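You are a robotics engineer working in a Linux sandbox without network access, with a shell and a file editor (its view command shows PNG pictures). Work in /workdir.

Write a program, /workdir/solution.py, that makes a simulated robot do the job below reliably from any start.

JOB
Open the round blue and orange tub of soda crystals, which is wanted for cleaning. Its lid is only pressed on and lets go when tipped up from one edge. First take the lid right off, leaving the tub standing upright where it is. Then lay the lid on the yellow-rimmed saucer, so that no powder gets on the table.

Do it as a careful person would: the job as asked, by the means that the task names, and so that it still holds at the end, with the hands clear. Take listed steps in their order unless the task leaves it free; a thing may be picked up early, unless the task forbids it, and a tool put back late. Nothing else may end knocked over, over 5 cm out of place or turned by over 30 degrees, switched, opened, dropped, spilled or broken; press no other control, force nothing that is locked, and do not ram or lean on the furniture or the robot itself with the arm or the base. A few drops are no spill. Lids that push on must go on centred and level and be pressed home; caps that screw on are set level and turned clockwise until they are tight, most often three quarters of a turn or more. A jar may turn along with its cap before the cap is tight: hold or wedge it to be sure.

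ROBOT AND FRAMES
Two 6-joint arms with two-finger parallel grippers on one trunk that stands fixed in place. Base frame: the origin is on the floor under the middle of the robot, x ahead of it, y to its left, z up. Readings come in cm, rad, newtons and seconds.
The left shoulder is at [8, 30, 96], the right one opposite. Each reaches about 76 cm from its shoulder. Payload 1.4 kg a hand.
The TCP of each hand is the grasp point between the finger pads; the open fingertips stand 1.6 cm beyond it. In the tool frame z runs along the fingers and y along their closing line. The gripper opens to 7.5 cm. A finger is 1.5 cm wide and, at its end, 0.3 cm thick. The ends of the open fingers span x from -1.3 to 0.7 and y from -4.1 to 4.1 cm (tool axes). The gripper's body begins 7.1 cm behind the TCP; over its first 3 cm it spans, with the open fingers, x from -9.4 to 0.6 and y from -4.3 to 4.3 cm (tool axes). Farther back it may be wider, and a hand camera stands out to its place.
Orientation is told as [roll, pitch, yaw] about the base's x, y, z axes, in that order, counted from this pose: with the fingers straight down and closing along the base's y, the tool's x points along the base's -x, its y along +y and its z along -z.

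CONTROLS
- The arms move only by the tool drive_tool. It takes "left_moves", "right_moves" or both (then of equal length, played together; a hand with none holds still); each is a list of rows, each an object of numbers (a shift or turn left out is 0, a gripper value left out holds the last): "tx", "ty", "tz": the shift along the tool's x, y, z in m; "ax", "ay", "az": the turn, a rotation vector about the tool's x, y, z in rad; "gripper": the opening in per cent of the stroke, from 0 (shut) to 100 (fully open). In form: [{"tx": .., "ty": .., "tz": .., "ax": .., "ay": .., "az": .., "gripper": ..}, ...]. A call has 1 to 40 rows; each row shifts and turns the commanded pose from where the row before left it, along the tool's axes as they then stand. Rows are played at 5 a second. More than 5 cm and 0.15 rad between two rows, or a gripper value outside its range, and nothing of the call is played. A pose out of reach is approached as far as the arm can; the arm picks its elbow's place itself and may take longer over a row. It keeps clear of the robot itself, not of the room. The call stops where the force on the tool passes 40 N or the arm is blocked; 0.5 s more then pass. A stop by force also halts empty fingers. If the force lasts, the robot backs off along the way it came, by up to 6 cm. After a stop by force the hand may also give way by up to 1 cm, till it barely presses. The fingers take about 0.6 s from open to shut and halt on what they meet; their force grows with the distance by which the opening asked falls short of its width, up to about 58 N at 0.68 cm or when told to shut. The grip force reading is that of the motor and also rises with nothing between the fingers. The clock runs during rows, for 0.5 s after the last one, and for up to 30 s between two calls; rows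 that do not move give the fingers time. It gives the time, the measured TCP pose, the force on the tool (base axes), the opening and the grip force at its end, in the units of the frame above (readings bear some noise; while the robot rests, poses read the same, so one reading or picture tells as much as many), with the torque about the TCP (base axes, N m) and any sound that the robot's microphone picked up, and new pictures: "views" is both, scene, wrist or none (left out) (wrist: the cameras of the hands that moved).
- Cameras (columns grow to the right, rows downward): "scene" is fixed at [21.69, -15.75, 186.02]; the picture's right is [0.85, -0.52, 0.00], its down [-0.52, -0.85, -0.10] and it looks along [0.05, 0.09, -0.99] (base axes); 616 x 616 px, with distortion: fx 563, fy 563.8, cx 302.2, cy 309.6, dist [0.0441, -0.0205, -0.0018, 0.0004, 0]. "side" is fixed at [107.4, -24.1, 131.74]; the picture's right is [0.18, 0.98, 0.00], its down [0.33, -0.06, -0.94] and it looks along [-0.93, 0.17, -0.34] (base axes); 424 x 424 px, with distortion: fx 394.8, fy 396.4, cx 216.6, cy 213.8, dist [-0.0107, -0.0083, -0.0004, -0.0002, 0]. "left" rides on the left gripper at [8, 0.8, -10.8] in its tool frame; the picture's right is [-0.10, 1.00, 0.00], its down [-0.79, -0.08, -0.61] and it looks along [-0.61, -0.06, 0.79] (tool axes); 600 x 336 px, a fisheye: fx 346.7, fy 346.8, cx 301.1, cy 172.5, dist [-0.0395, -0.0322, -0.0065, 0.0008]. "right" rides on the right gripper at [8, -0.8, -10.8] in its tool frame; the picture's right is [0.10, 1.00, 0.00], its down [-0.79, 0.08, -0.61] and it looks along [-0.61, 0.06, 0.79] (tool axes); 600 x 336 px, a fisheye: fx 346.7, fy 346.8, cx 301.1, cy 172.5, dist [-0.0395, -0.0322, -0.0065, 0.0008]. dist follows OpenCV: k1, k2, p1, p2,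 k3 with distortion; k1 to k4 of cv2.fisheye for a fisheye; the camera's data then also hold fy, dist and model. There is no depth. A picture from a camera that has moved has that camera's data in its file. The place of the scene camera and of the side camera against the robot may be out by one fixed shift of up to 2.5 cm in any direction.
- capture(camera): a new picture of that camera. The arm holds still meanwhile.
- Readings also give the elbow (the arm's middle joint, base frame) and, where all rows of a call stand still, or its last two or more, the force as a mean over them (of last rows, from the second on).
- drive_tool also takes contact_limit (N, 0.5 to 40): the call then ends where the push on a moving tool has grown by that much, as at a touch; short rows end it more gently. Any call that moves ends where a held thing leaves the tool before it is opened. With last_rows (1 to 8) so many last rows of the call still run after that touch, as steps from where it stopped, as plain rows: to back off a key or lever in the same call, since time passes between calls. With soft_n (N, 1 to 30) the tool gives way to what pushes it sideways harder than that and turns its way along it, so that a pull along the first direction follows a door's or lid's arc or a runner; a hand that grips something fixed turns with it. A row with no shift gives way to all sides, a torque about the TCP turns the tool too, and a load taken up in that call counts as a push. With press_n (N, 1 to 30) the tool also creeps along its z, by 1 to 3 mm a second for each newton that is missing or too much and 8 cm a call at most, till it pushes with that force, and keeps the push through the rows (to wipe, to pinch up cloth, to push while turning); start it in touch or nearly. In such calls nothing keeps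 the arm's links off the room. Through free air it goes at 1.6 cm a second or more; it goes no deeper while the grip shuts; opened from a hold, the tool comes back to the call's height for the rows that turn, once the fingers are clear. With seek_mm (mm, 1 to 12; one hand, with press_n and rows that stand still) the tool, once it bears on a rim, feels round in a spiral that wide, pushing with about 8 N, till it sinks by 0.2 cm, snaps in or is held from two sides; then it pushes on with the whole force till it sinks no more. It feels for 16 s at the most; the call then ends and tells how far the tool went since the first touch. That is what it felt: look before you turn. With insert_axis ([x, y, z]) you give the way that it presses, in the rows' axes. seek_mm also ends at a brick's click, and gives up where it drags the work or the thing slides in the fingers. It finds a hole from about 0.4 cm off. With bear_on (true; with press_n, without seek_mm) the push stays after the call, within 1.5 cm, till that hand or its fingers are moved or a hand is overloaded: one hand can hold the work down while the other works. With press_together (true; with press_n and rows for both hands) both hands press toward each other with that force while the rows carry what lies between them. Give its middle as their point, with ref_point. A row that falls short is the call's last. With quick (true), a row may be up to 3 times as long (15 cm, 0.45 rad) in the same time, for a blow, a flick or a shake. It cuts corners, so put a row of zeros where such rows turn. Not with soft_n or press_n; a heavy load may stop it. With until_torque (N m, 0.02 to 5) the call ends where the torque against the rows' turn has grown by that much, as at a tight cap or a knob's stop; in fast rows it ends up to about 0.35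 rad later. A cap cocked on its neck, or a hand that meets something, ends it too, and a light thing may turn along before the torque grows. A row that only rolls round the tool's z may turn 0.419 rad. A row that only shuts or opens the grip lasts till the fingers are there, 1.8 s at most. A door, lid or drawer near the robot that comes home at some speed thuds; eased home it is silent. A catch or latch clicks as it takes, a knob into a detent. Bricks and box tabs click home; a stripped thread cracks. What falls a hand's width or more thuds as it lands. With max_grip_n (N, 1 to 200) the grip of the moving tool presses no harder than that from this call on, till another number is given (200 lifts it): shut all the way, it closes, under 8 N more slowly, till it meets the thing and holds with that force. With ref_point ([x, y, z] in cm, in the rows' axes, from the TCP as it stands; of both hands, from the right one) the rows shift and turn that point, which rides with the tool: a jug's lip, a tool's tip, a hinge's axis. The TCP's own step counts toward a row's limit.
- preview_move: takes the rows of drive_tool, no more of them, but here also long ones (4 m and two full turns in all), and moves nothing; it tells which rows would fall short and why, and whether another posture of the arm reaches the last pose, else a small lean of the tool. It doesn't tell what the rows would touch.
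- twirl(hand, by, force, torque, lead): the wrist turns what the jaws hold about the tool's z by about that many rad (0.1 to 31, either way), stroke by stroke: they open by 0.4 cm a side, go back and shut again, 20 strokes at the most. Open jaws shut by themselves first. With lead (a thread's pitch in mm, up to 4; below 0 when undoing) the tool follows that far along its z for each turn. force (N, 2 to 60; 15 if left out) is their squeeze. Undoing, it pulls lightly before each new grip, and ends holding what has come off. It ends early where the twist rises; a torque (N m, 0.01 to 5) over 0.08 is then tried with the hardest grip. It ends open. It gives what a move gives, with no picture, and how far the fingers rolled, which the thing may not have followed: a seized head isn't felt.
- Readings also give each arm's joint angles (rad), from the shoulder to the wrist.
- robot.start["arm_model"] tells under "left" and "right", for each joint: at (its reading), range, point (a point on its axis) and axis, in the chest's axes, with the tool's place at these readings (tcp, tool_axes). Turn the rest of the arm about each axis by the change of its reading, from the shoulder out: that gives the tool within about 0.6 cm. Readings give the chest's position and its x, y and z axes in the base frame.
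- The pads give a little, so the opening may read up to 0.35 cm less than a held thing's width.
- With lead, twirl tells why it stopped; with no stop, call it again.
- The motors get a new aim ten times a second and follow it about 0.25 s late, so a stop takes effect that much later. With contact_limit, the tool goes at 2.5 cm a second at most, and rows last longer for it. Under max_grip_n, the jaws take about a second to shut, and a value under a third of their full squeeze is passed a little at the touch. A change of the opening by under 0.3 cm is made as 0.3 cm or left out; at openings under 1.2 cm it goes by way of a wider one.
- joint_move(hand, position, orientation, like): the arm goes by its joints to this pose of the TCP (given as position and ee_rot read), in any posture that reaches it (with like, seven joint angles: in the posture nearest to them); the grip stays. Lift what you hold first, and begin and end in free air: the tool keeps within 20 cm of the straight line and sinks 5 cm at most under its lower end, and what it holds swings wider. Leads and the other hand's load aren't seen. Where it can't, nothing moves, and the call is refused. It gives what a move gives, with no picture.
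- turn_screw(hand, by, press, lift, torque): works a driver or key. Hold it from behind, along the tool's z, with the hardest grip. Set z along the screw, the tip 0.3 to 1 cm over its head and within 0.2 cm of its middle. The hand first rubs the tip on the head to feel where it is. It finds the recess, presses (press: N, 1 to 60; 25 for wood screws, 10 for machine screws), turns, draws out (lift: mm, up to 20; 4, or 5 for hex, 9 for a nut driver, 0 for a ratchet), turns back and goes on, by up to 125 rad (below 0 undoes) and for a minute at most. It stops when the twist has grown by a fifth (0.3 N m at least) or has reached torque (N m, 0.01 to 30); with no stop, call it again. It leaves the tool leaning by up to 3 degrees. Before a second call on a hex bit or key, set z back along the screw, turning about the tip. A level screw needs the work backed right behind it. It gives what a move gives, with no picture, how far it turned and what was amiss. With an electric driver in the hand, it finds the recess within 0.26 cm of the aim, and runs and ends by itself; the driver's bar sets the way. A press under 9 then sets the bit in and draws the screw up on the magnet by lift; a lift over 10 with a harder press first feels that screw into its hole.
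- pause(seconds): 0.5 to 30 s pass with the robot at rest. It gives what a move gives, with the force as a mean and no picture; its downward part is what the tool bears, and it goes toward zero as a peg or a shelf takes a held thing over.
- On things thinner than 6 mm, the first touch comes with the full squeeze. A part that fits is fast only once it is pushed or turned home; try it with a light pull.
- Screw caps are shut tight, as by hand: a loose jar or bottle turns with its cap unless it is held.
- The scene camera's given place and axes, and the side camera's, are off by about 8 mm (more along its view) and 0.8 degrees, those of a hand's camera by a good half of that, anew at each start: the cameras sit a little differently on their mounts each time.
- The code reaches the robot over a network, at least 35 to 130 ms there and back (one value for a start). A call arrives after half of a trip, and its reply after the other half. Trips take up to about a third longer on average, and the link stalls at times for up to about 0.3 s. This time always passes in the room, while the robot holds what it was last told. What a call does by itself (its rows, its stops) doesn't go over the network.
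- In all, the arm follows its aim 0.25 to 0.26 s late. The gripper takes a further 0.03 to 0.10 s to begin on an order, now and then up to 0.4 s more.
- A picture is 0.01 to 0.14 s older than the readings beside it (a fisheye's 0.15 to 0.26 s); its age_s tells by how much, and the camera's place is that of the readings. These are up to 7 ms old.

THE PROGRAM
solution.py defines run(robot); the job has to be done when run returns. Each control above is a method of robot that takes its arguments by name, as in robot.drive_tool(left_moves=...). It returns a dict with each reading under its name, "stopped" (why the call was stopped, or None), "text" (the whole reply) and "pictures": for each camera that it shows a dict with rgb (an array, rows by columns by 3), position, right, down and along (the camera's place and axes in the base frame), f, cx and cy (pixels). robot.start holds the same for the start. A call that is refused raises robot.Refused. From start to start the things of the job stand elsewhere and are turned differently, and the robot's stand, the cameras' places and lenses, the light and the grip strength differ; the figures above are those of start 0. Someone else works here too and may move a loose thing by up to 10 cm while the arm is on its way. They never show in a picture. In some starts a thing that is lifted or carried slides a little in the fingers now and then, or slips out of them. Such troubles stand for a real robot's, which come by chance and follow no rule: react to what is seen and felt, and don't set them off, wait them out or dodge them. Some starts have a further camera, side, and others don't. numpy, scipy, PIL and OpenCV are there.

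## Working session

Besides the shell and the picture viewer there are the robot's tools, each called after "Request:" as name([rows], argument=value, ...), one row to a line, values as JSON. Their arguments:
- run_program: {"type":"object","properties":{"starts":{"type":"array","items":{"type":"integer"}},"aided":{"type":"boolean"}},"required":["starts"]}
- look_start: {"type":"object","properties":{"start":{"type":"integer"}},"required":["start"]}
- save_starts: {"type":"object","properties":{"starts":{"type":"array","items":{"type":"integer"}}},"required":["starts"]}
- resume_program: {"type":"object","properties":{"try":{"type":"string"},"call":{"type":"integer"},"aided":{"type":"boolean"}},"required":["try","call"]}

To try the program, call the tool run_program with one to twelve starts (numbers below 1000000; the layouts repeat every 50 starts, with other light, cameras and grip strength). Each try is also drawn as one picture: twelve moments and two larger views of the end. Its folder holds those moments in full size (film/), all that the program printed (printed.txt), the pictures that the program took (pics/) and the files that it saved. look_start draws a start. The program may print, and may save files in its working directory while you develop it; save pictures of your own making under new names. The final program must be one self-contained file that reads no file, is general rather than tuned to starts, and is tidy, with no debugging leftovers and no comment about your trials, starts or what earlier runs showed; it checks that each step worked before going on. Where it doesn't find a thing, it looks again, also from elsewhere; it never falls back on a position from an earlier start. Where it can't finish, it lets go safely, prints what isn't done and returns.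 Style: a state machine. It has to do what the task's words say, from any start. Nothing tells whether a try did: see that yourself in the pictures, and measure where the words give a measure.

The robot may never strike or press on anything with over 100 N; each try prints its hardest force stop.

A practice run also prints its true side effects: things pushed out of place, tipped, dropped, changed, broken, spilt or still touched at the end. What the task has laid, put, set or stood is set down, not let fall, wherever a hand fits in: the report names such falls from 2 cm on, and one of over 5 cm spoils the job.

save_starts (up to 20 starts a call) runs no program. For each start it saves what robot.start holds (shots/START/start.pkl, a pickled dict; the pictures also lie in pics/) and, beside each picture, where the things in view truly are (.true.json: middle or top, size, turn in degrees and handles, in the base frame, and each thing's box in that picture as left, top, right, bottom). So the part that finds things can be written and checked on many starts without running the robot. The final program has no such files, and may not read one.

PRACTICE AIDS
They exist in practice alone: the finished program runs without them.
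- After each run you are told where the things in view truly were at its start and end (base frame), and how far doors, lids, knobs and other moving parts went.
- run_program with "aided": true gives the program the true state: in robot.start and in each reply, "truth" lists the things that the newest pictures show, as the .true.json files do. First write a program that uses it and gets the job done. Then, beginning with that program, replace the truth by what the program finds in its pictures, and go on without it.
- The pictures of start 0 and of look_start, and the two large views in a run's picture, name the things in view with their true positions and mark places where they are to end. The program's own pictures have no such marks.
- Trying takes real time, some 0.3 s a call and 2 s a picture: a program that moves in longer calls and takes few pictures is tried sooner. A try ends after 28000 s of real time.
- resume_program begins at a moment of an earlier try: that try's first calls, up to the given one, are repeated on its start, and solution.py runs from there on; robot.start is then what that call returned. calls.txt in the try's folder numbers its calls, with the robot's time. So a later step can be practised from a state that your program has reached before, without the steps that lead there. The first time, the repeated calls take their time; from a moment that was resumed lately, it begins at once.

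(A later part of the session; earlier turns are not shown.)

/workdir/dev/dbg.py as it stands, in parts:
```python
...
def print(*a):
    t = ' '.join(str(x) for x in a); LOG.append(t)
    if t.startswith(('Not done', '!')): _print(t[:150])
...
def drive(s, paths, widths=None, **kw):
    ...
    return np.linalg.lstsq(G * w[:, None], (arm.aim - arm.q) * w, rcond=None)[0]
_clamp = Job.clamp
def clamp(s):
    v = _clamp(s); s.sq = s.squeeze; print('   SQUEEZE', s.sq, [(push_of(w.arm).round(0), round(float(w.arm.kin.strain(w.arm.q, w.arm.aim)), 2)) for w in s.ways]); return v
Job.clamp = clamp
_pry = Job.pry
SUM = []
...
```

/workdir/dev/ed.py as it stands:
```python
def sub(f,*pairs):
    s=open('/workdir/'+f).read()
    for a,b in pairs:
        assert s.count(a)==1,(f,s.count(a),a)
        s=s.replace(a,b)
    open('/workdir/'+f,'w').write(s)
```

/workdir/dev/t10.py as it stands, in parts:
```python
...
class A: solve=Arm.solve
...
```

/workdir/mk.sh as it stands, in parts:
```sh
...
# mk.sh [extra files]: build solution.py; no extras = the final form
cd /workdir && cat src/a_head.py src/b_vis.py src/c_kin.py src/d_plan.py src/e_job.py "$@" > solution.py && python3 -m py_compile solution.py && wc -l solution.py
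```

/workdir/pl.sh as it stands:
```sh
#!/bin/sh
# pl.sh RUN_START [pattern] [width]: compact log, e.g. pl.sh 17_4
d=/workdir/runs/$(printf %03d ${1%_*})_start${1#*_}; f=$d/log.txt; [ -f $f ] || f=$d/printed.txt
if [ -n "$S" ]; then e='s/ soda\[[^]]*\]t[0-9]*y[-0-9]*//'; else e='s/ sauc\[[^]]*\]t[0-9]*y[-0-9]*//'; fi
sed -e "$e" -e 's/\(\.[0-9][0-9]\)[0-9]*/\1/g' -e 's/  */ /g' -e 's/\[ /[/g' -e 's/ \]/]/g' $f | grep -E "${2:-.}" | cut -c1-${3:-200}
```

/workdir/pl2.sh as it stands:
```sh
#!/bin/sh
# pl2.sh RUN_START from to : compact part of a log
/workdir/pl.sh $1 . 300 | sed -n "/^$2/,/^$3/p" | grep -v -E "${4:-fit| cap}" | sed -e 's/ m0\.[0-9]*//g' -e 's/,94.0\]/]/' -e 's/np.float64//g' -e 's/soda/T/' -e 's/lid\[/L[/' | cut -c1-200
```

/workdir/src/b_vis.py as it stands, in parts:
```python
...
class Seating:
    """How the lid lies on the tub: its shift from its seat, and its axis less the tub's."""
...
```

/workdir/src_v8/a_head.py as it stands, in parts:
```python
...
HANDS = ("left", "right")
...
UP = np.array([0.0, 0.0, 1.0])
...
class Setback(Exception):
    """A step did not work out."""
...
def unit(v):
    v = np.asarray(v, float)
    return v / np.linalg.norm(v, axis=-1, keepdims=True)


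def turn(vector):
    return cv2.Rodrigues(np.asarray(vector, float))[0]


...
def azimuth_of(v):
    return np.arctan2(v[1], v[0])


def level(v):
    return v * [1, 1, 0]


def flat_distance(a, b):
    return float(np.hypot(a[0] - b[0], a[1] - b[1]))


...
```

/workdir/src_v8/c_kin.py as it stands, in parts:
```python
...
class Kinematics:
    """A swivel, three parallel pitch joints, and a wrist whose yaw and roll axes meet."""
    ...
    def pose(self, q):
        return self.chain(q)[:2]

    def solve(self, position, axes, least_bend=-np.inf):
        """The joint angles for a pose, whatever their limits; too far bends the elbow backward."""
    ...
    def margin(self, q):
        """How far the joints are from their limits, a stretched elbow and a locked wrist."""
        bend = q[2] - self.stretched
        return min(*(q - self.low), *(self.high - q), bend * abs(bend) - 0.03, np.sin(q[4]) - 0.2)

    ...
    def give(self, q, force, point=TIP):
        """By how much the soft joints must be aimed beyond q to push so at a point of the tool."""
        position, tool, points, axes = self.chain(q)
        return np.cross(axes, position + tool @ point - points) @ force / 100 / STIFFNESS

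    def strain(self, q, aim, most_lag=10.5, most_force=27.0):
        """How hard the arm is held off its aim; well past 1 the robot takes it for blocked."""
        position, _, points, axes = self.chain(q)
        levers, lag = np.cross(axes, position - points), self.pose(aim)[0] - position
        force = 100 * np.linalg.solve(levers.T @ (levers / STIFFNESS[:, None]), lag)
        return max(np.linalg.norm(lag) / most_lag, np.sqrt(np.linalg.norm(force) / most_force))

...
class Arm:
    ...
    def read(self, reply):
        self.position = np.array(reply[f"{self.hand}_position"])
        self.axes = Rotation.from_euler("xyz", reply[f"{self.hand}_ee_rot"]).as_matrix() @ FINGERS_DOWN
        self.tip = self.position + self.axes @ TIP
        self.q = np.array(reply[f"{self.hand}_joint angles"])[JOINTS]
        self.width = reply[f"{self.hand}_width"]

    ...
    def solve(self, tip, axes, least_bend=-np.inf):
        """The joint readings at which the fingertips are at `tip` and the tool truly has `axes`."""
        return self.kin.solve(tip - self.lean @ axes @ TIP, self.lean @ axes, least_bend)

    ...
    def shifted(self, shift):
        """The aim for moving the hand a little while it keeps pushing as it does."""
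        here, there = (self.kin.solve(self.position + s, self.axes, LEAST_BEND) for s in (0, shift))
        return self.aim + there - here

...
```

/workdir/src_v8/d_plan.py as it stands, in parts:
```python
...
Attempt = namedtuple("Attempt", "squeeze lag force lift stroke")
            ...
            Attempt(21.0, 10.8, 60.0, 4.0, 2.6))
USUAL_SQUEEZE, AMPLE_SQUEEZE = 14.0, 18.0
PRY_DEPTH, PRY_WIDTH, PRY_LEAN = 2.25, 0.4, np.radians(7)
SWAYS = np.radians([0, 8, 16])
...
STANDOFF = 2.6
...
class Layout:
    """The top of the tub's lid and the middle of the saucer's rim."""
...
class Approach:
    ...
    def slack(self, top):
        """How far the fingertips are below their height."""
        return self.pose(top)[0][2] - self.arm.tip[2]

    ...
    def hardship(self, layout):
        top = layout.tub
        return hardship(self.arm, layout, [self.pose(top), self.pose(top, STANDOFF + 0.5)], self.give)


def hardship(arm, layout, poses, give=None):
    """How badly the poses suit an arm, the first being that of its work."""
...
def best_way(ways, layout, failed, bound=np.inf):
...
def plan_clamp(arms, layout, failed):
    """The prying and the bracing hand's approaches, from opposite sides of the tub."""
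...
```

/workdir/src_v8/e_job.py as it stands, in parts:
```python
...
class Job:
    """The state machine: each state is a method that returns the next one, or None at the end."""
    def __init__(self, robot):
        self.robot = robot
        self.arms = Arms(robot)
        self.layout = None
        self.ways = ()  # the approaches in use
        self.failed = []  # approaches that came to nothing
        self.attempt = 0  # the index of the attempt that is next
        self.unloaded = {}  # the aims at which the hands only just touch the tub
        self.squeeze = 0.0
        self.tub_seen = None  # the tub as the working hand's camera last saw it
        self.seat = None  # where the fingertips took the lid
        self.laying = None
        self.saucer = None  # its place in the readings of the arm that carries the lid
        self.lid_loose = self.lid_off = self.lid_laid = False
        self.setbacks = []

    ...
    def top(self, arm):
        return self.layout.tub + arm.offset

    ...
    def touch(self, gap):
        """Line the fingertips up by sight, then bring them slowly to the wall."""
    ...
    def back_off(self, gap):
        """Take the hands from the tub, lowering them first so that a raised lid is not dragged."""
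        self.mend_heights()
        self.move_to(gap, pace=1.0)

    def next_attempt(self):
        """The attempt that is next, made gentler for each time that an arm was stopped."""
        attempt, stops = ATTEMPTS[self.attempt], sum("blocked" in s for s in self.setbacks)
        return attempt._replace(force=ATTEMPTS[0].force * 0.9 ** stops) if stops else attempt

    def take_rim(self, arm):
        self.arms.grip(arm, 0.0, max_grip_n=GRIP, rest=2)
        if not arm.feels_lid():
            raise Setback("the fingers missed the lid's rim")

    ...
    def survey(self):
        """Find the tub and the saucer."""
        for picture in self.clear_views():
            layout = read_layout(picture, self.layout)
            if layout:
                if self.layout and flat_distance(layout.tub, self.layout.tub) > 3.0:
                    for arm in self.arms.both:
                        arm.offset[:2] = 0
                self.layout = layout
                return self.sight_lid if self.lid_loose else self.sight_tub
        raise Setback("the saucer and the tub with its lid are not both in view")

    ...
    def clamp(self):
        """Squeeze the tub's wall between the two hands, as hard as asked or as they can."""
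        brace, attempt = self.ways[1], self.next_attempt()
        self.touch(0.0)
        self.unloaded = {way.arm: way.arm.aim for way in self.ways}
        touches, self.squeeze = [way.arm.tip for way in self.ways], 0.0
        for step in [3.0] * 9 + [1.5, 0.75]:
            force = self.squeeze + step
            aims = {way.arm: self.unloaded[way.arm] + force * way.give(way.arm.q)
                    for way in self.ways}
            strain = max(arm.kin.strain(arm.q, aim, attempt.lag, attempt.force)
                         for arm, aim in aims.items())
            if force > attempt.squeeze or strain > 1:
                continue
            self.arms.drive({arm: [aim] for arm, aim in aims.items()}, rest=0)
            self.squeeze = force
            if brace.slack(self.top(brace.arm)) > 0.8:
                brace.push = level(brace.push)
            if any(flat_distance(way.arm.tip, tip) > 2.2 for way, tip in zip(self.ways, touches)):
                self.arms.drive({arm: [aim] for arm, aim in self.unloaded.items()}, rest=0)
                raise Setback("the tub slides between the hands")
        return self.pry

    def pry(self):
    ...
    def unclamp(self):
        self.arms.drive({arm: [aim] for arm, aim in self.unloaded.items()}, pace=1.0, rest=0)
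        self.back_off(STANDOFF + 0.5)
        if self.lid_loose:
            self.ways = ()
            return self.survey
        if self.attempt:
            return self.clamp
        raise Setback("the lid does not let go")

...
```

Request:
run_program(starts=[205,207,209,210,211,212,213,214,215,216,217,218])

```text
start 205: the program ran to its end; ended at 121 s after 80 calls; force stops 0; side effects: none; picture: runs/047_start205/film.png
truly, at the start (base frame, cm): soda crystals tub middle [46.1, -21.7, 94.0], turned -121.0 degrees; lid middle [46.1, -21.7, 99.2], turned -121.0 degrees; saucer middle [53.1, 19.9, 89.5], turned 148.0 degrees; monitor power button middle [40.8, -76.6, 103.6], slid to -0.0 (shut 0.0, open 0.2); ramekin middle [57.7, -37.0, 90.9], turned -90.0 degrees; round stool seat middle [9.0, -51.0, 64.3], turned to -0.0 degrees (shut -1350.0, open 4050.0)
truly, at the end (base frame, cm): soda crystals tub middle [46.3, -22.2, 94.0], turned -125.0 degrees; lid middle [52.2, 19.5, 90.8], turned -25.0 degrees; saucer middle [53.4, 20.0, 89.5], turned 149.0 degrees; ramekin middle [57.7, -37.0, 90.9], turned -90.0 degrees
truly, parts that move: monitor power button slides from 0 (shut) to 2 (open) mm: -0 at the start, -0 to -0 on the way, -0 at the end; round stool seat turns from -1350 (shut) to 4050 (open) degrees: -0 at the start, -0 to -0 on the way, -0 at the end
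! Q12+

start 207: the program ran to its end; ended at 120 s after 77 calls; force stops 0; side effects: none; picture: runs/047_start207/film.png
truly, at the start (base frame, cm): soda crystals tub middle [51.2, -11.1, 94.0], turned 83.0 degrees; lid middle [51.2, -11.1, 99.2], turned 83.0 degrees; saucer middle [48.0, 12.2, 89.5], turned -131.0 degrees; ramekin middle [66.3, -42.0, 90.9], turned -90.0 degrees; round stool seat middle [14.0, -56.0, 64.3], turned to -0.0 degrees (shut -1350.0, open 4050.0)
truly, at the end (base frame, cm): soda crystals tub middle [51.5, -11.6, 94.0], turned 81.0 degrees; lid middle [47.1, 11.6, 90.7], turned 167.0 degrees; saucer middle [48.4, 12.1, 89.5], turned -128.0 degrees; ramekin middle [66.3, -42.0, 90.9], turned -90.0 degrees
truly, parts that move: round stool seat turns from -1350 (shut) to 4050 (open) degrees: -0 at the start, -0 to -0 on the way, -0 at the end
! Q12+

start 209: the program ran to its end; ended at 117 s after 79 calls; force stops 0; side effects: none; picture: runs/047_start209/film.png
truly, at the start (base frame, cm): soda crystals tub middle [53.3, -12.0, 94.0], turned 154.0 degrees; lid middle [53.3, -12.0, 99.2], turned 154.0 degrees; saucer middle [41.7, 7.6, 89.5], turned -49.0 degrees; monitor power button middle [40.8, -81.6, 103.6], slid to -0.0 (shut 0.0, open 0.2); ramekin middle [65.0, -45.7, 90.9], turned -90.0 degrees; round stool seat middle [9.0, -56.0, 64.3], turned to -0.0 degrees (shut -1350.0, open 4050.0)
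truly, at the end (base frame, cm): soda crystals tub middle [53.9, -11.8, 94.0], turned 154.0 degrees; lid middle [40.9, 7.3, 90.7], turned 150.0 degrees; saucer middle [42.0, 7.9, 89.5], turned -51.0 degrees; monitor power button middle [40.8, -81.6, 103.6], slid to -0.0 (shut 0.0, open 0.2); ramekin middle [65.0, -45.7, 90.9], turned -90.0 degrees
truly, parts that move: monitor power button slides from 0 (shut) to 2 (open) mm: -0 at the start, -0 to -0 on the way, -0 at the end; round stool seat turns from -1350 (shut) to 4050 (open) degrees: -0 at the start, -0 to -0 on the way, -0 at the end
! Q12+

start 210: the program ran to its end; ended at 117 s after 80 calls; force stops 0; side effects: none; picture: runs/047_start210/film.png
truly, at the start (base frame, cm): soda crystals tub middle [61.1, -14.2, 94.0], turned -15.0 degrees; lid middle [61.1, -14.2, 99.2], turned -15.0 degrees; saucer middle [43.6, 3.0, 89.5], turned -17.0 degrees; monitor power button middle [40.8, -86.6, 103.6], slid to -0.0 (shut 0.0, open 0.2); ramekin middle [65.0, -43.9, 90.9], turned -90.0 degrees; round stool seat middle [9.0, -61.0, 64.3], turned to -0.0 degrees (shut -1350.0, open 4050.0)
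truly, at the end (base frame, cm): soda crystals tub middle [61.7, -14.7, 94.0], turned -18.0 degrees; lid middle [43.2, 4.5, 90.8], turned -13.0 degrees; saucer middle [43.7, 3.0, 89.5], turned -18.0 degrees; ramekin middle [65.0, -43.9, 90.9], turned -90.0 degrees; monitor power button middle [40.8, -86.6, 103.6], slid to -0.0 (shut 0.0, open 0.2)
truly, parts that move: monitor power button slides from 0 (shut) to 2 (open) mm: -0 at the start, -0 to -0 on the way, -0 at the end; round stool seat turns from -1350 (shut) to 4050 (open) degrees: -0 at the start, -0 to -0 on the way, -0 at the end
! Q12+

start 211: the program ran to its end; ended at 117 s after 78 calls; force stops 0; side effects: none; picture: runs/047_start211/film.png
truly, at the start (base frame, cm): soda crystals tub middle [64.7, -3.2, 94.0], turned 8.0 degrees; lid middle [64.7, -3.2, 99.2], turned 8.0 degrees; saucer middle [60.7, 25.0, 89.5], turned -3.0 degrees; monitor power button middle [40.8, -76.6, 103.6], slid to -0.0 (shut 0.0, open 0.2); round stool seat middle [9.0, -51.0, 64.3], turned to -0.0 degrees (shut -1350.0, open 4050.0)
truly, at the end (base frame, cm): soda crystals tub middle [65.4, -3.6, 94.0], turned 5.0 degrees; lid middle [59.8, 26.0, 90.8], turned 19.0 degrees; saucer middle [60.7, 24.9, 89.5], turned -7.0 degrees
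truly, parts that move: monitor power button slides from 0 (shut) to 2 (open) mm: -0 at the start, -0 to -0 on the way, -0 at the end; round stool seat turns from -1350 (shut) to 4050 (open) degrees: -0 at the start, -0 to -0 on the way, -0 at the end
! Q12+

start 212: the program ran to its end; ended at 151 s after 111 calls; force stops 0; side effects: none; picture: runs/047_start212/film.png
truly, at the start (base frame, cm): soda crystals tub middle [49.5, -17.0, 94.0], turned 157.0 degrees; lid middle [49.5, -17.0, 99.2], turned 157.0 degrees; saucer middle [40.5, 14.5, 89.5], turned -116.0 degrees; monitor power button middle [40.8, -76.6, 103.6], slid to -0.0 (shut 0.0, open 0.2); round stool seat middle [9.0, -51.0, 64.3], turned to -0.0 degrees (shut -1350.0, open 4050.0); ramekin middle [65.0, -45.2, 90.9], turned -90.0 degrees
truly, at the end (base frame, cm): soda crystals tub middle [50.2, -17.1, 94.0], turned 153.0 degrees; lid middle [39.9, 14.1, 90.7], turned 165.0 degrees; saucer middle [40.9, 15.0, 89.5], turned -116.0 degrees; ramekin middle [65.0, -45.2, 90.9], turned -90.0 degrees
truly, parts that move: monitor power button slides from 0 (shut) to 2 (open) mm: -0 at the start, -0 to -0 on the way, -0 at the end; round stool seat turns from -1350 (shut) to 4050 (open) degrees: -0 at the start, -0 to -0 on the way, -0 at the end
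! Q12- Q16+

start 213: the program ran to its end; ended at 118 s after 75 calls; force stops 0; side effects: none; picture: runs/047_start213/film.png
truly, at the start (base frame, cm): soda crystals tub middle [52.3, -12.6, 94.0], turned -46.0 degrees; lid middle [52.3, -12.6, 99.2], turned -46.0 degrees; saucer middle [49.4, 11.9, 89.5], turned -53.0 degrees; ramekin middle [61.9, -37.0, 90.9], turned -90.0 degrees; round stool seat middle [14.0, -51.0, 64.3], turned to -0.0 degrees (shut -1350.0, open 4050.0)
truly, at the end (base frame, cm): soda crystals tub middle [52.9, -12.6, 94.0], turned -48.0 degrees; lid middle [47.7, 11.7, 90.7], turned -31.0 degrees; saucer middle [48.8, 11.7, 89.5], turned -54.0 degrees; ramekin middle [61.9, -37.0, 90.9], turned -90.0 degrees
truly, parts that move: round stool seat turns from -1350 (shut) to 4050 (open) degrees: -0 at the start, -0 to -0 on the way, -0 at the end
! Q12+

start 214: the program ran to its end; ended at 115 s after 78 calls; force stops 0; side effects: none; picture: runs/047_start214/film.png
truly, at the start (base frame, cm): soda crystals tub middle [59.7, -5.0, 94.0], turned -139.0 degrees; lid middle [59.7, -5.0, 99.2], turned -139.0 degrees; saucer middle [43.5, 20.6, 89.5], turned -14.0 degrees; monitor power button middle [40.8, -81.6, 103.6], slid to -0.0 (shut 0.0, open 0.2); round stool seat middle [9.0, -56.0, 64.3], turned to -0.0 degrees (shut -1350.0, open 4050.0); ramekin middle [65.0, -36.8, 90.9], turned -90.0 degrees
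truly, at the end (base frame, cm): soda crystals tub middle [60.7, -5.2, 94.0], turned -143.0 degrees; lid middle [42.8, 20.0, 90.8], turned -91.0 degrees; saucer middle [43.8, 20.9, 89.5], turned -15.0 degrees; monitor power button middle [40.8, -81.6, 103.6], slid to -0.0 (shut 0.0, open 0.2); ramekin middle [65.0, -36.8, 90.9], turned -90.0 degrees
truly, parts that move: monitor power button slides from 0 (shut) to 2 (open) mm: -0 at the start, -0 to -0 on the way, -0 at the end; round stool seat turns from -1350 (shut) to 4050 (open) degrees: -0 at the start, -0 to -0 on the way, -0 at the end
! Q12+

start 215: the program ran to its end; ended at 144 s after 107 calls; force stops 0; side effects: none; picture: runs/047_start215/film.png
truly, at the start (base frame, cm): soda crystals tub middle [51.9, -14.4, 94.0], turned -44.0 degrees; lid middle [51.9, -14.4, 99.2], turned -44.0 degrees; saucer middle [50.5, 18.7, 89.5], turned -173.0 degrees; round stool seat middle [14.0, -56.0, 64.3], turned to -0.0 degrees (shut -1350.0, open 4050.0); ramekin middle [70.0, -33.5, 90.9], turned -90.0 degrees
truly, at the end (base frame, cm): soda crystals tub middle [53.0, -14.5, 94.0], turned -50.0 degrees; lid middle [49.6, 17.5, 90.8], turned -33.0 degrees; saucer middle [50.5, 18.6, 89.5], turned -173.0 degrees; ramekin middle [70.0, -33.5, 90.9], turned -90.0 degrees
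truly, parts that move: round stool seat turns from -1350 (shut) to 4050 (open) degrees: -0 at the start, -0 to -0 on the way, -0 at the end
! Q12- Q16+

start 216: the program ran to its end; ended at 121 s after 81 calls; force stops 0; side effects: none; picture: runs/047_start216/film.png
truly, at the start (base frame, cm): soda crystals tub middle [51.2, -13.6, 94.0], turned 134.0 degrees; lid middle [51.2, -13.6, 99.2], turned 134.0 degrees; saucer middle [53.3, 18.4, 89.5], turned -50.0 degrees; round stool seat middle [19.0, -56.0, 64.3], turned to -0.0 degrees (shut -1350.0, open 4050.0); ramekin middle [67.3, -42.0, 90.9], turned -90.0 degrees
truly, at the end (base frame, cm): soda crystals tub middle [52.0, -14.0, 94.0], turned 133.0 degrees; lid middle [54.6, 19.1, 90.8], turned 161.0 degrees; saucer middle [53.3, 18.4, 89.5], turned -51.0 degrees; ramekin middle [67.3, -42.0, 90.9], turned -90.0 degrees
truly, parts that move: round stool seat turns from -1350 (shut) to 4050 (open) degrees: -0 at the start, -0 to -0 on the way, -0 at the end
! Q12+

start 217: the program ran to its end; ended at 121 s after 78 calls; force stops 0; side effects: none; picture: runs/047_start217/film.png
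truly, at the start (base frame, cm): soda crystals tub middle [61.3, -6.9, 94.0], turned -46.0 degrees; lid middle [61.3, -6.9, 99.2], turned -46.0 degrees; saucer middle [38.9, 9.6, 89.5], turned 171.0 degrees; monitor power button middle [40.8, -86.6, 103.6], slid to -0.0 (shut 0.0, open 0.2); ramekin middle [65.0, -38.6, 90.9], turned -90.0 degrees; round stool seat middle [9.0, -61.0, 64.3], turned to -0.0 degrees (shut -1350.0, open 4050.0)
truly, at the end (base frame, cm): soda crystals tub middle [61.8, -7.0, 94.0], turned -49.0 degrees; lid middle [40.8, 10.6, 90.8], turned 25.0 degrees; saucer middle [39.3, 10.1, 89.5], turned 171.0 degrees; ramekin middle [65.0, -38.6, 90.9], turned -90.0 degrees; monitor power button middle [40.8, -86.6, 103.6], slid to -0.0 (shut 0.0, open 0.2)
truly, parts that move: monitor power button slides from 0 (shut) to 2 (open) mm: -0 at the start, -0 to -0 on the way, -0 at the end; round stool seat turns from -1350 (shut) to 4050 (open) degrees: -0 at the start, -0 to -0 on the way, -0 at the end
! Q12+

start 218: the program ran to its end; ended at 122 s after 80 calls; force stops 0; side effects: none; picture: runs/047_start218/film.png
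truly, at the start (base frame, cm): soda crystals tub middle [54.3, -4.6, 94.0], turned -77.0 degrees; lid middle [54.3, -4.6, 99.2], turned -77.0 degrees; saucer middle [66.5, 24.0, 89.5], turned 155.0 degrees; round stool seat middle [14.0, -51.0, 64.3], turned to -0.0 degrees (shut -1350.0, open 4050.0); ramekin middle [70.0, -28.5, 90.9], turned -90.0 degrees
truly, at the end (base frame, cm): soda crystals tub middle [54.7, -5.1, 94.0], turned -81.0 degrees; lid middle [65.3, 24.3, 90.8], turned -42.0 degrees; saucer middle [66.6, 23.9, 89.5], turned 154.0 degrees; ramekin middle [70.0, -28.5, 90.9], turned -90.0 degrees
truly, parts that move: round stool seat turns from -1350 (shut) to 4050 (open) degrees: -0 at the start, -0 to -0 on the way, -0 at the end
! Q12+
```

```bash
cd /workdir; cp -r src src_v8; for r in 47_212 47_215; do ./pl2.sh $r clamp unclamp | grep -E -A12 "SQUEEZE" | cut -c1-170 | head -30; ./pl.sh $r PLAN | head -2; done
```

```text
 SQUEEZE 12.0 [(array([-2., -13., -1.]), 0.65), (array([3., 12., -3.]), 0.67)]
pry
 #23 t35 | l [51.61 -13.01 98.57] e[5.08 4.6 -2.47] w0.98 F[-1 15 -2] 
 #25 t36 | l [51.7 -13.09 97.97] e[5.15 4.53 -3.04] w2.74 F[2 14 -3] 
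 lid_gap 0.03
 #27 t37 | l [51.67 -13.1 97.74] e[5.12 4.52 -3.26] w3.23 F[1 13 -3] 
 lid_gap 0.03
 #29 t39 | l [51.52 -13.25 96.37] e[5.08 4.32 -1.27] w0.46 F[-1 14 2] 
 POPPED False 12.0
unclamp
clamp
 locate [49.97 -18.28 100.45]
 #37 t48 | l [52.47 -10.89 98.29] e[-0.02 0.4 0.77] w0.47 F[-3 3 2] 
--
 SQUEEZE 16.5 [(array([-4., -15., -0.]), 0.83), (array([4., 16., -4.]), 0.75)]
pry
 #51 t62 | l [51.75 -13.37 98.45] e[6.75 5.6 -2.98] w0.89 F[0 18 -2] 
 #53 t64 | l [51.81 -13.4 97.96] e[6.8 5.57 -3.45] w3.00 F[3 17 -4] 
 lid_gap 0.03
 #55 t64 | l [51.82 -13.43 98.01] e[6.81 5.54 -3.4] w3.62 F[3 15 -3] 
 lid_gap 0.35
 #57 t66 | l [51.63 -13.6 96.34] e[6.72 5.33 -1.2] w0.43 F[2 16 2] 
 POPPED True 16.5
unclamp
 PLAN [51.71 -17.13 98.36] [42.21 14.94 89.16] left in -105 hd -75 dip -2 s0.98 off[0. 0. 0.] | right in 75 hd 75 dip 36 s0.00 off[0. 0. 0.] [np.float64(0.0), np.float64(0.0)]
 PLAN [51.71 -17.13 98.36] [42.21 14.94 89.16] left in -105 hd -75 dip -2 s0.98 off[-1.9 -1.06 1.67] | right in 75 hd 75 dip 36 s0.00 off[-1.87 1.07 1.28] [np.float64(0.0), np.float64(0.0)]
 SQUEEZE 12.0 [(array([-4., -12., -0.]), 0.67), (array([6., 13., -4.]), 0.72)]
pry
 #26 t38 | l [53.03 -10.49 99.93] e[5.16 4.63 -1.75] w0.97 F[2 13 -2] 
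 #28 t40 | l [53.1 -10.56 99.34] e[5.22 4.57 -2.31] w2.53 F[3 12 -3] 
 lid_gap 0.03
 #30 t41 | l [53.12 -10.57 99.15] e[5.24 4.56 -2.5] w2.96 F[3 12 -2] 
 lid_gap 0.03
 #32 t42 | l [52.99 -10.7 97.6] e[5.19 4.43 -0.95] w0.32 F[1 12 0] 
 POPPED False 12.0
unclamp
clamp
 locate [51.08 -15.55 101.54]
 #39 t51 | l [54.17 -8.66 99.45] e[-0.05 0.22 0.77] w0.32 F[-4 3 2] 
--
 SQUEEZE 16.5 [(array([-7., -14., 0.]), 0.89), (array([7., 16., -6.]), 0.8)]
pry
 #54 t65 | l [53.38 -10.9 99.46] e[7.29 5.94 -2.81] w0.82 F[5 15 -5] 
 #56 t66 | l [53.51 -10.86 100.35] e[7.41 5.97 -1.95] w3.13 F[5 16 -4] 
 lid_gap 1.15
 #58 t67 | l [53.51 -11.09 98.92] e[7.46 5.75 0.18] w0.44 F[4 16 1] 
 POPPED True 16.5
unclamp
 PLAN [52.75 -16.12 98.17] [51.3 17.89 88.97] left in -90 hd -70 dip -4 s0.98 off[0. 0. 0.] | right in 80 hd 80 dip 36 s0.00 off[0. 0. 0.] [np.float64(0.0), np.float64(0.0)]
 PLAN [52.75 -16.12 98.17] [51.3 17.89 88.97] left in -110 hd -80 dip -2 s0.98 off[-2.11 0.65 3.3] | right in 70 hd 70 dip 36 s0.00 off[-0.19 2.14 0.8] [np.float64(0.0), np.float64(0.0)]
```

View /workdir/runs/047_start217/film.png

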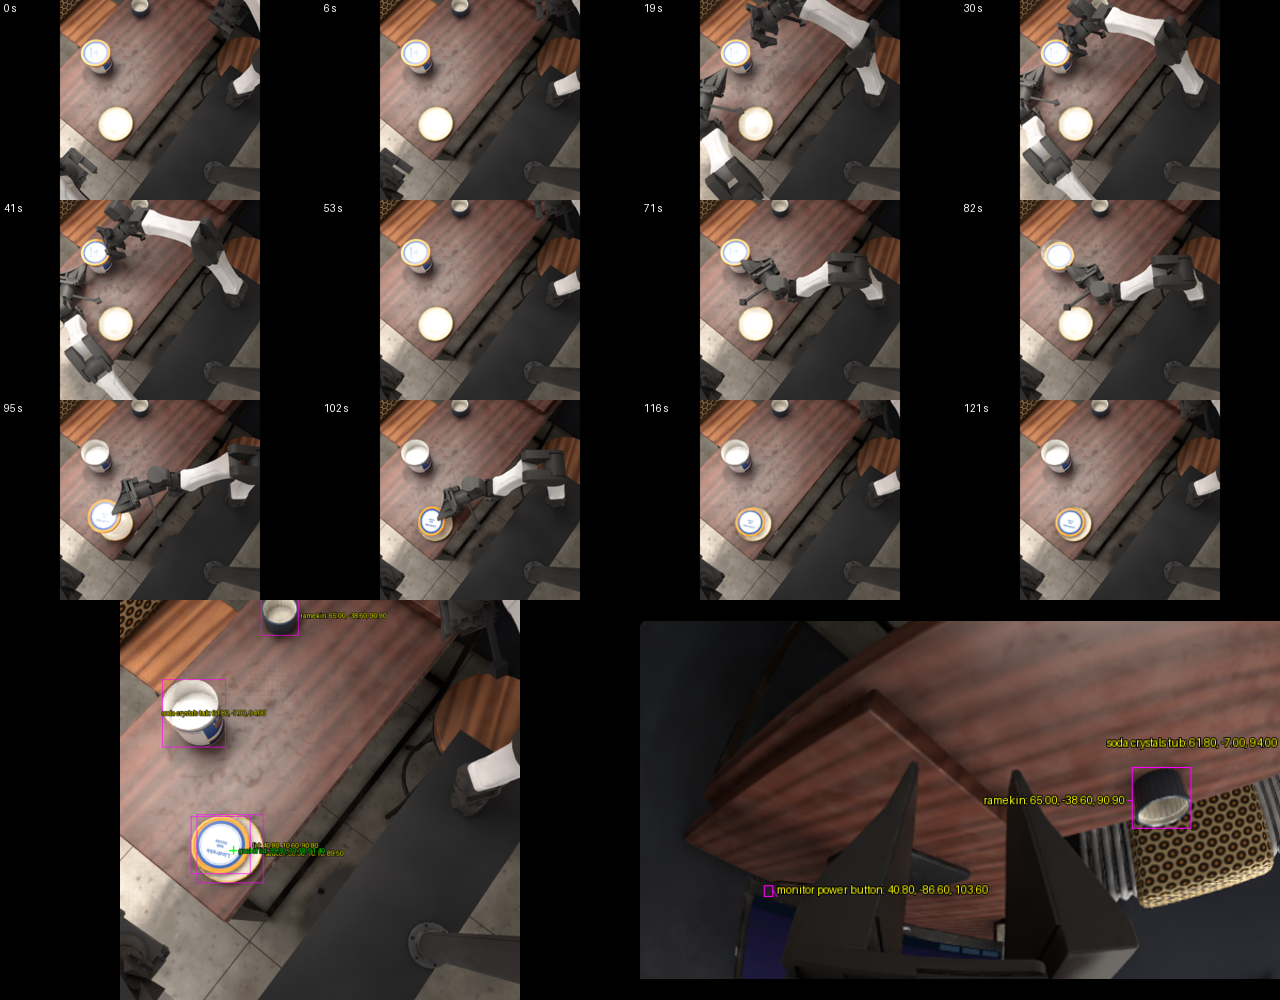

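```bash
cd /workdir && for r in 46_2 46_52 46_3; do echo == $r; ./pl.sh $r 'PLAN.*\||SQUEEZE|STOP|lid_gap|POPPED|^!' 210; done; ./pl2.sh 46_52 pry recover | head -12
```

```text
== 46_2
 PLAN [68.51 -23.52 100.11] [59.94 0.27 90.91] left in -85 hd -55 dip 2 s0.95 off[0. 0. 0.] | right in 57 hd 57 dip 28 s0.00 off[0. 0. 0.] [np.float64(5.2), np.float64(1.8)]
 PLAN [68.51 -23.52 100.11] [59.94 0.27 90.91] left in -85 hd -65 dip -4 s0.98 off[-2.08 -0.7 2.2] | right in 57 hd 57 dip 32 s0.00 off[-0.32 0.6 -0.61] [np.float64(2.4), np.float64(1.3)]
 SQUEEZE 9.75 [(array([-1., -8., -1.]), 0.89), (array([-0., 10., 1.]), 0.59)]
 #24 STOP stopped in row 1 (left hand): the arm was blocked (hand on something outside); the commanded pose is now the measured one []
! pry: stopped in row 1 (left hand): the arm was blocked (hand on s
 lid_gap 1.87
! lid off 1.3 z90.8 t6 n75
== 46_52
 PLAN [68.25 -23.84 100.05] [59.35 -0.26 90.85] left in -85 hd -55 dip 2 s0.95 off[0. 0. 0.] | right in 57 hd 57 dip 28 s0.00 off[0. 0. 0.] [np.float64(5.1), np.float64(1.6)]
 PLAN [68.25 -23.84 100.05] [59.35 -0.26 90.85] left in -85 hd -65 dip -4 s0.98 off[-1.83 -0.36 2.2] | right in 57 hd 57 dip 32 s0.00 off[0.14 0.92 -0.61] [np.float64(2.4), np.float64(1.5)]
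 SQUEEZE 11.25 [(array([-0., -10., -2.]), 0.89), (array([-1., 11., 2.]), 0.67)]
 #28 STOP stopped in row 2 (left hand): the arm was blocked (hand on something outside); the commanded pose is now the measured one []
! pry: stopped in row 2 (left hand): the arm was blocked (hand on s
 PLAN [68.72 -23.84 100.05] [59.35 -0.26 90.85] left in -85 hd -65 dip -4 s0.98 off[-1.94 -0.16 2.39] | right in 57 hd 57 dip 32 s0.00 off[-0.28 1.55 -0.08] [np.float64(2.6), np.float64(1.4)]
 PLAN [68.72 -23.84 100.05] [59.35 -0.26 90.85] left in -85 hd -65 dip -4 s0.98 off[-2.08 -0.17 1.99] | right in 57 hd 57 dip 28 s0.00 off[0.03 0.99 -0.64] [np.float64(2.4), np.float64(1.5)]
 SQUEEZE 8.25 [(array([-1., -6., -1.]), 0.85), (array([-1., 8., 2.]), 0.56)]
 #58 STOP stopped in row 2 (left hand): the arm was blocked (hand on something outside); the commanded pose is now the measured one []
! pry: stopped in row 2 (left hand): the arm was blocked (hand on s
 PLAN [68.95 -23.84 100.05] [59.35 -0.26 90.85] left in -85 hd -65 dip -4 s0.98 off[-2.32 -0.45 2.45] | right in 57 hd 57 dip 28 s0.00 off[-0.37 1.37 -0.05] [np.float64(2.8), np.float64(1.4)]
 PLAN [68.95 -23.84 100.05] [59.35 -0.26 90.85] left in -85 hd -65 dip -4 s0.98 off[-2.03 -0.32 1.91] | right in 57 hd 57 dip 28 s0.00 off[0.09 0.87 -0.76] [np.float64(2.9), np.float64(1.7)]
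 SQUEEZE 9.0 [(array([-4., -4., 1.]), 0.89), (array([-2., 9., -1.]), 0.59)]
 lid_gap 0.03
 lid_gap 0.23
 #97 STOP stopped in row 1 (left hand): the arm was blocked (hand on something outside); the commanded pose is now the measured one []
! pry: stopped in row 1 (left hand): the arm was blocked (hand on s
 lid_gap 1.99
! lid off 0.9 z90.7 t4 n154
== 46_3
 PLAN [68.62 -22.69 98.3] [63.84 -2.93 89.1] left in -85 hd -65 dip -4 s0.98 off[0. 0. 0.] | right in 57 hd 57 dip 32 s0.00 off[0. 0. 0.] [np.float64(3.8), np.float64(1.3)]
 PLAN [68.62 -22.69 98.3] [63.84 -2.93 89.1] left in -90 hd -60 dip -2 s0.98 off[0.96 1.12 0.7] | right in 52 hd 52 dip 32 s0.00 off[1.02 1.8 0.53] [np.float64(5.9), np.float64(0.7)]
 SQUEEZE 6.0 [(array([-2., -5., -0.]), 1.07), (array([-0., 6., 0.]), 0.51)]
 lid_gap 1.07
 POPPED True 6.0
 lid_gap 1.79
! Q6+ lid off 1.6 z90.8 t7 n82
pry
 #28 STOP stopped in row 2 (left hand): the arm was blocked (hand on something outside); the commanded pose is now the measured one []
 #28 t42 | l [66.49 -18.3 100.45] e[-0.04 -0.04 0.02] w0.81 F[-7 5 0] T[67.8,-23.2]t0y-27 L[67.8,-23.2,99.2]t0y-27
! pry: stopped in row 2 (left hand): the arm was blocked (hand on s
recover
pry
 #58 STOP stopped in row 2 (left hand): the arm was blocked (hand on something outside); the commanded pose is now the measured one []
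 #58 t85 | l [66.82 -18.46 100.32] e[-0.01 0. -0.02] w0.88 F[-6 5 1] T[68.0,-23.3]t0y-28 L[68.0,-23.3,99.2]t0y-28
! pry: stopped in row 2 (left hand): the arm was blocked (hand on s
recover
pry
 #91 t137 | l [66.46 -18.97 100.02] e[3.56 3.64 -0.96] w0.99 F[-2 7 -1] T[68.3,-23.3]t0y-28 L[68.3,-23.3,99.2]t0y-28
```

```bash
cd /workdir && cat > dev/t66.py <<'E'
src=open('/workdir/dev/t10.py').read().split('ims=[]')[0]; exec(src)
t={'ramekin':np.array([200.,0,0])}
for i,offs in ((3,([.9,-.6,-.7],[.6,.2,-.3])),(3,([0,0,0],[0,0,0])),(2,([.5,-.5,0],[.5,0,0]))):
    s=pickle.load(open(f'shots/{i}/start.pkl','rb')); T={}
    for f in glob.glob(f'shots/{i}/pics/*.true.json'): T.update({x['name']:np.array(x['centre']) for x in json.load(open(f))['things']})
    arms=[]
    for h,o in zip(HANDS,offs):
        a=A(); a.hand=h; a.kin=Kinematics(s,h); a.offset=np.array(o,float); a.lean=turn([0,-0.03,0]); arms.append(a)
    for sh in ([0,0],[-1,0],[-2,0],[-3,0],[0,2],[-1.5,1.5],[-2,2]):
        lay=Layout(T['lid']+.5*UP+[*sh,0],T['saucer']+UP,Seating())
        try: p,b=plan_clamp(arms,lay,[])
        except Setback as e: print(i,sh,e); continue
        o=''
        for w in (p,b):
            tip,R=w.pose(lay.tub+w.arm.offset); q=w.arm.solve(tip,R); k=w.arm.kin
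            Q=[max([f for f in np.arange(0,25,.5) if k.strain(q,q+f*w.give(q),l,F)<1]) for l,F in((8.9,21),(10,36))]
            o+=f" | {w.arm.hand[0]} p{np.degrees(azimuth_of(w.push)):.0f} h{np.degrees(azimuth_of(R[:,2])):.0f} d{-np.degrees(np.arcsin(R[2,2])):.0f} m{k.margin(q):.2f} Q{Q[0]:.0f}/{Q[1]:.0f} c{w.hardship(lay):.1f}"
        print(i,sh,o)
E
python3 dev/t66.py
```

```text
3 [0, 0]  | l p-85 h-55 d-6 m0.10 Q6/8 c5.2 | r p95 h57 d32 m0.10 Q14/15 c1.4
3 [-1, 0]  | l p-85 h-65 d-4 m0.12 Q10/14 c2.5 | r p95 h57 d32 m0.24 Q14/16 c0.5
3 [-2, 0]  | l p-90 h-70 d-4 m0.08 Q12/14 c2.1 | r p90 h60 d32 m0.20 Q14/16 c0.6
3 [-3, 0]  | l p-90 h-70 d-4 m0.21 Q12/14 c1.1 | r p90 h60 d36 m0.18 Q15/17 c0.3
3 [0, 2]  | l p-85 h-65 d-4 m0.14 Q11/14 c2.0 | r p95 h57 d32 m0.15 Q13/15 c0.9
3 [-1.5, 1.5]  | l p-90 h-70 d-4 m0.12 Q12/14 c1.6 | r p90 h60 d32 m0.18 Q14/16 c0.7
3 [-2, 2]  | l p-90 h-70 d-4 m0.23 Q12/14 c1.0 | r p90 h60 d32 m0.26 Q14/16 c0.4
3 [0, 0]  | l p-85 h-65 d-4 m0.15 Q10/14 c2.1 | r p95 h57 d32 m0.16 Q14/16 c0.9
3 [-1, 0]  | l p-95 h-65 d-2 m0.17 Q8/11 c2.7 | r p85 h55 d36 m0.24 Q14/16 c0.1
3 [-2, 0]  | l p-90 h-70 d-4 m0.25 Q13/14 c0.9 | r p90 h60 d32 m0.26 Q15/17 c0.4
3 [-3, 0]  | l p-90 h-70 d-4 m0.38 Q13/14 c0.8 | r p90 h60 d36 m0.24 Q15/17 c0.1
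3 [0, 2]  | l p-95 h-65 d-2 m0.18 Q9/12 c2.2 | r p85 h55 d36 m0.15 Q14/16 c0.5
3 [-1.5, 1.5]  | l p-90 h-70 d-4 m0.29 Q13/14 c0.8 | r p90 h60 d32 m0.24 Q14/16 c0.5
3 [-2, 2]  | l p-95 h-75 d-4 m0.19 Q12/14 c1.2 | r p85 h55 d36 m0.44 Q15/17 c0.0
2 [0, 0]  | l p-85 h-65 d-4 m0.03 Q8/11 c4.1 | r p95 h57 d32 m0.20 Q14/16 c0.6
2 [-1, 0]  | l p-85 h-65 d-4 m0.16 Q10/12 c2.5 | r p95 h57 d36 m0.18 Q14/16 c0.3
2 [-2, 0]  | l p-90 h-70 d-4 m0.13 Q12/14 c1.9 | r p90 h60 d32 m0.28 Q16/18 c0.4
2 [-3, 0]  | l p-90 h-70 d-4 m0.27 Q12/14 c1.2 | r p90 h60 d36 m0.28 Q16/18 c0.0
2 [0, 2]  | l p-85 h-65 d-4 m0.20 Q10/14 c1.9 | r p95 h57 d32 m0.27 Q14/16 c0.4
2 [-1.5, 1.5]  | l p-90 h-70 d-4 m0.19 Q12/14 c1.3 | r p90 h60 d32 m0.28 Q15/17 c0.4
2 [-2, 2]  | l p-90 h-70 d-4 m0.30 Q13/14 c0.9 | r p90 h60 d36 m0.22 Q15/17 c0.1
```

```bash
cd /workdir && ./pl.sh 46_53 . 200 | sed -n '/^! unclamp/,$p' | grep -v fit | cut -c1-190 | head -24
```

```text
! unclamp: the lid does not let go
recover
 #103 t116 | l [71.02 -12.85 95.7] e[-0.05 -0.15 -1.7] w0.44 F[-1 0 -1] m0.14 soda[70.4,-21.4,94.0]t0y-124 lid[70.4,-21.4,99.2]t0y-124
 #104 t116 | r [65.83 -26.53 95.62] e[0.12 0.1 -0.79] w7.51 F[6 -1 1] m0.20 soda[70.4,-21.4,94.0]t0y-124 lid[70.4,-21.4,99.2]t0y-124
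 #105 t118 | l [70.96 -12.98 97.18] e[-0.01 -0.07 -1.73] w0.44 F[4 -2 -2] m0.14 soda[70.4,-21.4,94.0]t0y-124 lid[70.4,-21.4,99.2]t0y-124
 #106 t119 | l [71.26 -13.45 97.31] e[0.36 0.18 1.16] w0.44 F[-7 4 2] m0.06 | r [65.95 -26.13 96.04] e[-0.09 -0.15 0.66] w7.51 F[-3 1 0] m0.16 soda[70.4,-21.4,94.0]t0y-124 lid[70.4,-21.4,99.
survey
 #107 t126 | l [34.06 29.68 107.38] e[0.27 -0.25 0.38] w0.44 F[4 0 4] m0.17 | r [34.07 -29.99 107.1] e[0.26 -0.07 0.09] w7.51 F[2 -2 3] m0.19 soda[70.4,-21.4,94.0]t0y-124 lid[70.4,-21.4,99.2
 #110 cap scene soda[70.4,-21.4,94.0]t0y-124 lid[70.4,-21.4,99.2]t0y-124
 discs [(array([74.8, -22.2]), 6.25, 1.38, 96), (array([64., 0.]), 6.75, 1.34, 11)]
sight_tub
! sight_tub: the hands cannot get at the tub from two sides
recover
survey
 #111 t131 | l [33.8 29.8 106.92] e[0.02 -0.13 -0.07] w0.44 F[2 0 2] m0.18 | r [34.07 -29.93 107.08] e[0.26 -0.01 0.07] w7.51 F[2 -1 2] m0.19 soda[70.4,-21.4,94.0]t0y-124 lid[70.4,-21.4,99.2
 #114 cap scene soda[70.4,-21.4,94.0]t0y-124 lid[70.4,-21.4,99.2]t0y-124
 discs [(array([74.8, -22.2]), 6.25, 1.38, 96), (array([64., 0.]), 6.75, 1.34, 11)]
sight_tub
! sight_tub: the hands cannot get at the tub from two sides
recover
survey
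 #115 t135 | l [33.79 29.8 106.91] e[0.01 -0.13 -0.08] w0.44 F[2 0 3] m0.18 | r [34.05 -29.92 107.07] e[0.24 -0. 0.06] w7.51 F[2 0 2] m0.19 soda[70.4,-21.4,94.0]t0y-124 lid[70.4,-21.4,99.2]t
 #118 cap scene soda[70.4,-21.4,94.0]t0y-124 lid[70.4,-21.4,99.2]t0y-124
 discs [(array([74.8, -22.2]), 6.25, 1.38, 96), (array([64., 0.]), 6.75, 1.34, 12)]
```

```bash
cd /workdir && ./pl.sh 46_53 'fit tub|locate' 140 | tail -8; cat > dev/t67.py <<'E'
src=open('/workdir/dev/t10.py').read().split('ims=[]')[0]; exec(src)
s=pickle.load(open(f'shots/3/start.pkl','rb'))
arms=[]
for h,o,l in zip(HANDS,([.1,-1.66,-.9],[-.1,-.67,-.4]),([0,-.03,0],[0,-.03,0])):
    a=A(); a.hand=h; a.kin=Kinematics(s,h); a.offset=np.array(o,float); a.lean=turn(l); arms.append(a)
lay=Layout(np.array([72.1,-20.5,100.03]),np.array([65.77,-.36,90.83]),Seating())
for az in (-100,-95,-90,-85,-80,-75):
    az=np.radians(az)
    print(round(np.degrees(az)),*[f"{n}{best_way(f(a,z),lay,[])[0]:.1f}" for n,f,a,z in (('Lp',pry_ways,arms[0],az),('Rb',brace_ways,arms[1],az+np.pi),('Lb',brace_ways,arms[0],az),('Rp',pry_ways,arms[1],az+np.pi))])
E
python3 dev/t67.py
```

```text
 fit tub [70.57 -21.77 99.15] d[-0.19 -0.35 -0.12] n[2.43 -0.17] 109 0.84
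 locate [70.46 -21.76 99.15]
 fit tub [70.43 -20.9 99.52] d[0.44 -0.1 0.03] n[2.79 -1.82] 118 0.76
 fit tub [70.43 -20.9 99.52] d[-0.19 -0.03 0.16] n[2.8 -1.82] 118 0.76
 fit tub [70.43 -20.9 99.52] d[0.92 2.1 0.48] n[2.79 -1.82] 118 0.76
 fit tub [70.43 -20.9 99.52] d[1.95 -0.07 -0.05] n[2.79 -1.82] 118 0.76
 locate [70.23 -20.77 99.6]
 fit tub [70.26 -22.33 99.35] d[-0.29 -0.56 0.23] n[2.34 0.01] 115 0.85
-100 Lpinf Rb1.7 Lbinf Rp1.7
-95 Lpinf Rb2.2 Lbinf Rp2.2
-90 Lp45.8 Rb3.7 Lbinf Rp2.8
-85 Lp29.3 Rb19.1 Lbinf Rp3.9
-80 Lp22.2 Rb77.7 Lbinf Rp6.9
-75 Lp17.4 Rbinf Lbinf Rp20.8
```

```bash
cd /workdir && python3 - <<'E'
exec(open('/workdir/dev/ed.py').read())
sub('src/d_plan.py',
("USUAL_SQUEEZE, AMPLE_SQUEEZE = 14.0, 18.0\n",
"""LIGHT_HOLD, EASING = Attempt(6.0, 10.0, 36.0, 0.0, 0.0), 2.5  # for a tub at the end of the reach
USUAL_SQUEEZE, AMPLE_SQUEEZE = 14.0, 18.0
"""))
sub('src/e_job.py',
("""        self.unloaded = {}  # the aims at which the hands only just touch the tub
        self.squeeze = 0.0
""","""        self.squeeze = 0.0
        self.loads = {}  # by how much each arm is aimed into the tub for that squeeze
        self.eased = False
"""),
("""    def take_rim(self, arm):
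""","""    def strains(self, loads, attempt):
        \"\"\"Whether aiming the arms so much farther into the tub is more than one of them bears.\"\"\"
        return any(arm.kin.strain(arm.q, arm.aim + load, attempt.lag, attempt.force) > 1
                   for arm, load in loads.items())

    def press(self, attempt):
        \"\"\"Squeeze the tub's wall between the two hands, as hard as asked or as they can.\"\"\"
        brace, touches = self.ways[1], [way.arm.tip for way in self.ways]
        self.squeeze, self.loads = 0.0, {way.arm: 0.0 for way in self.ways}
        for step in [3.0] * 7 + [1.5, 0.75]:
            force = self.squeeze + step
            loads = {way.arm: force * way.give(way.arm.q) for way in self.ways}
            more = {arm: load - self.loads[arm] for arm, load in loads.items()}
            if force > attempt.squeeze or self.strains(more, attempt):
                continue
            self.arms.drive({arm: [arm.aim + load] for arm, load in more.items()}, rest=0)
            self.squeeze, self.loads = force, loads
            if brace.slack(self.top(brace.arm)) > 0.8:
                brace.push = level(brace.push)
            if any(flat_distance(way.arm.tip, tip) > 2.2 for way, tip in zip(self.ways, touches)):
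                self.relax(pace=3.5)
                raise Setback("the tub slides between the hands")

    def relax(self, pace=1.0):
        self.arms.drive({arm: [arm.aim - load] for arm, load in self.loads.items()}, pace=pace, rest=0)

    def take_rim(self, arm):
"""),
("""                if self.layout and flat_distance(layout.tub, self.layout.tub) > 3.0:
                    for arm in self.arms.both:
                        arm.offset[:2] = 0
""","""                moved = level(layout.tub - (self.layout or layout).tub)
                for arm in self.arms.both:  # the hands' own cameras have followed a small drift
                    arm.offset -= moved if np.linalg.norm(moved) < 3.0 else level(arm.offset)
"""),
("""        \"\"\"Squeeze the tub's wall between the two hands, as hard as asked or as they can.\"\"\"
        brace, attempt = self.ways[1], self.next_attempt()
        self.touch(0.0)
        self.unloaded = {way.arm: way.arm.aim for way in self.ways}
        touches, self.squeeze = [way.arm.tip for way in self.ways], 0.0
        for step in [3.0] * 9 + [1.5, 0.75]:
            force = self.squeeze + step
            aims = {way.arm: self.unloaded[way.arm] + force * way.give(way.arm.q)
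                    for way in self.ways}
            strain = max(arm.kin.strain(arm.q, aim, attempt.lag, attempt.force)
                         for arm, aim in aims.items())
            if force > attempt.squeeze or strain > 1:
                continue
            self.arms.drive({arm: [aim] for arm, aim in aims.items()}, rest=0)
            self.squeeze = force
            if brace.slack(self.top(brace.arm)) > 0.8:
                brace.push = level(brace.push)
            if any(flat_distance(way.arm.tip, tip) > 2.2 for way, tip in zip(self.ways, touches)):
                self.arms.drive({arm: [aim] for arm, aim in self.unloaded.items()}, rest=0)
                raise Setback("the tub slides between the hands")
        return self.pry
""","""        \"\"\"Take the tub between the two hands.\"\"\"
        attempt = self.next_attempt()
        self.touch(0.0)
        loads = {way.arm: attempt.squeeze * way.give(way.arm.q) for way in self.ways}
        if self.strains(loads, attempt) and not self.eased:
            return self.ease
        self.press(attempt)
        return self.pry

    def ease(self):
        \"\"\"Draw the tub a finger's breadth nearer if the arms are too stretched to squeeze it.\"\"\"
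        self.eased, arms = True, [way.arm for way in self.ways]
        self.press(LIGHT_HOLD)
        shift = EASING * unit(level(arms[0].kin.point[0] - self.layout.tub))
        self.arms.drive({arm: [arm.shifted(shift)] for arm in arms}, pace=0.4)
        for arm in arms:
            arm.offset += 0.7 * shift
        self.relax()
        self.back_off(STANDOFF + 0.5)
        return self.sight_tub
"""),
("""        self.arms.drive({arm: [aim] for arm, aim in self.unloaded.items()}, pace=1.0, rest=0)
""","""        self.relax()
"""))
sub('dev/dbg.py',("""_clamp = Job.clamp
def clamp(s):
    v = _clamp(s); s.sq""","""_clamp = Job.press
def clamp(s, at):
    v = _clamp(s, at); SUM.extend('E' * (at.stroke == 0)); s.sq"""),("Job.clamp = clamp","Job.press = clamp"))
E
./mk.sh dev/dbg.py
```

```text
1493 solution.py
```

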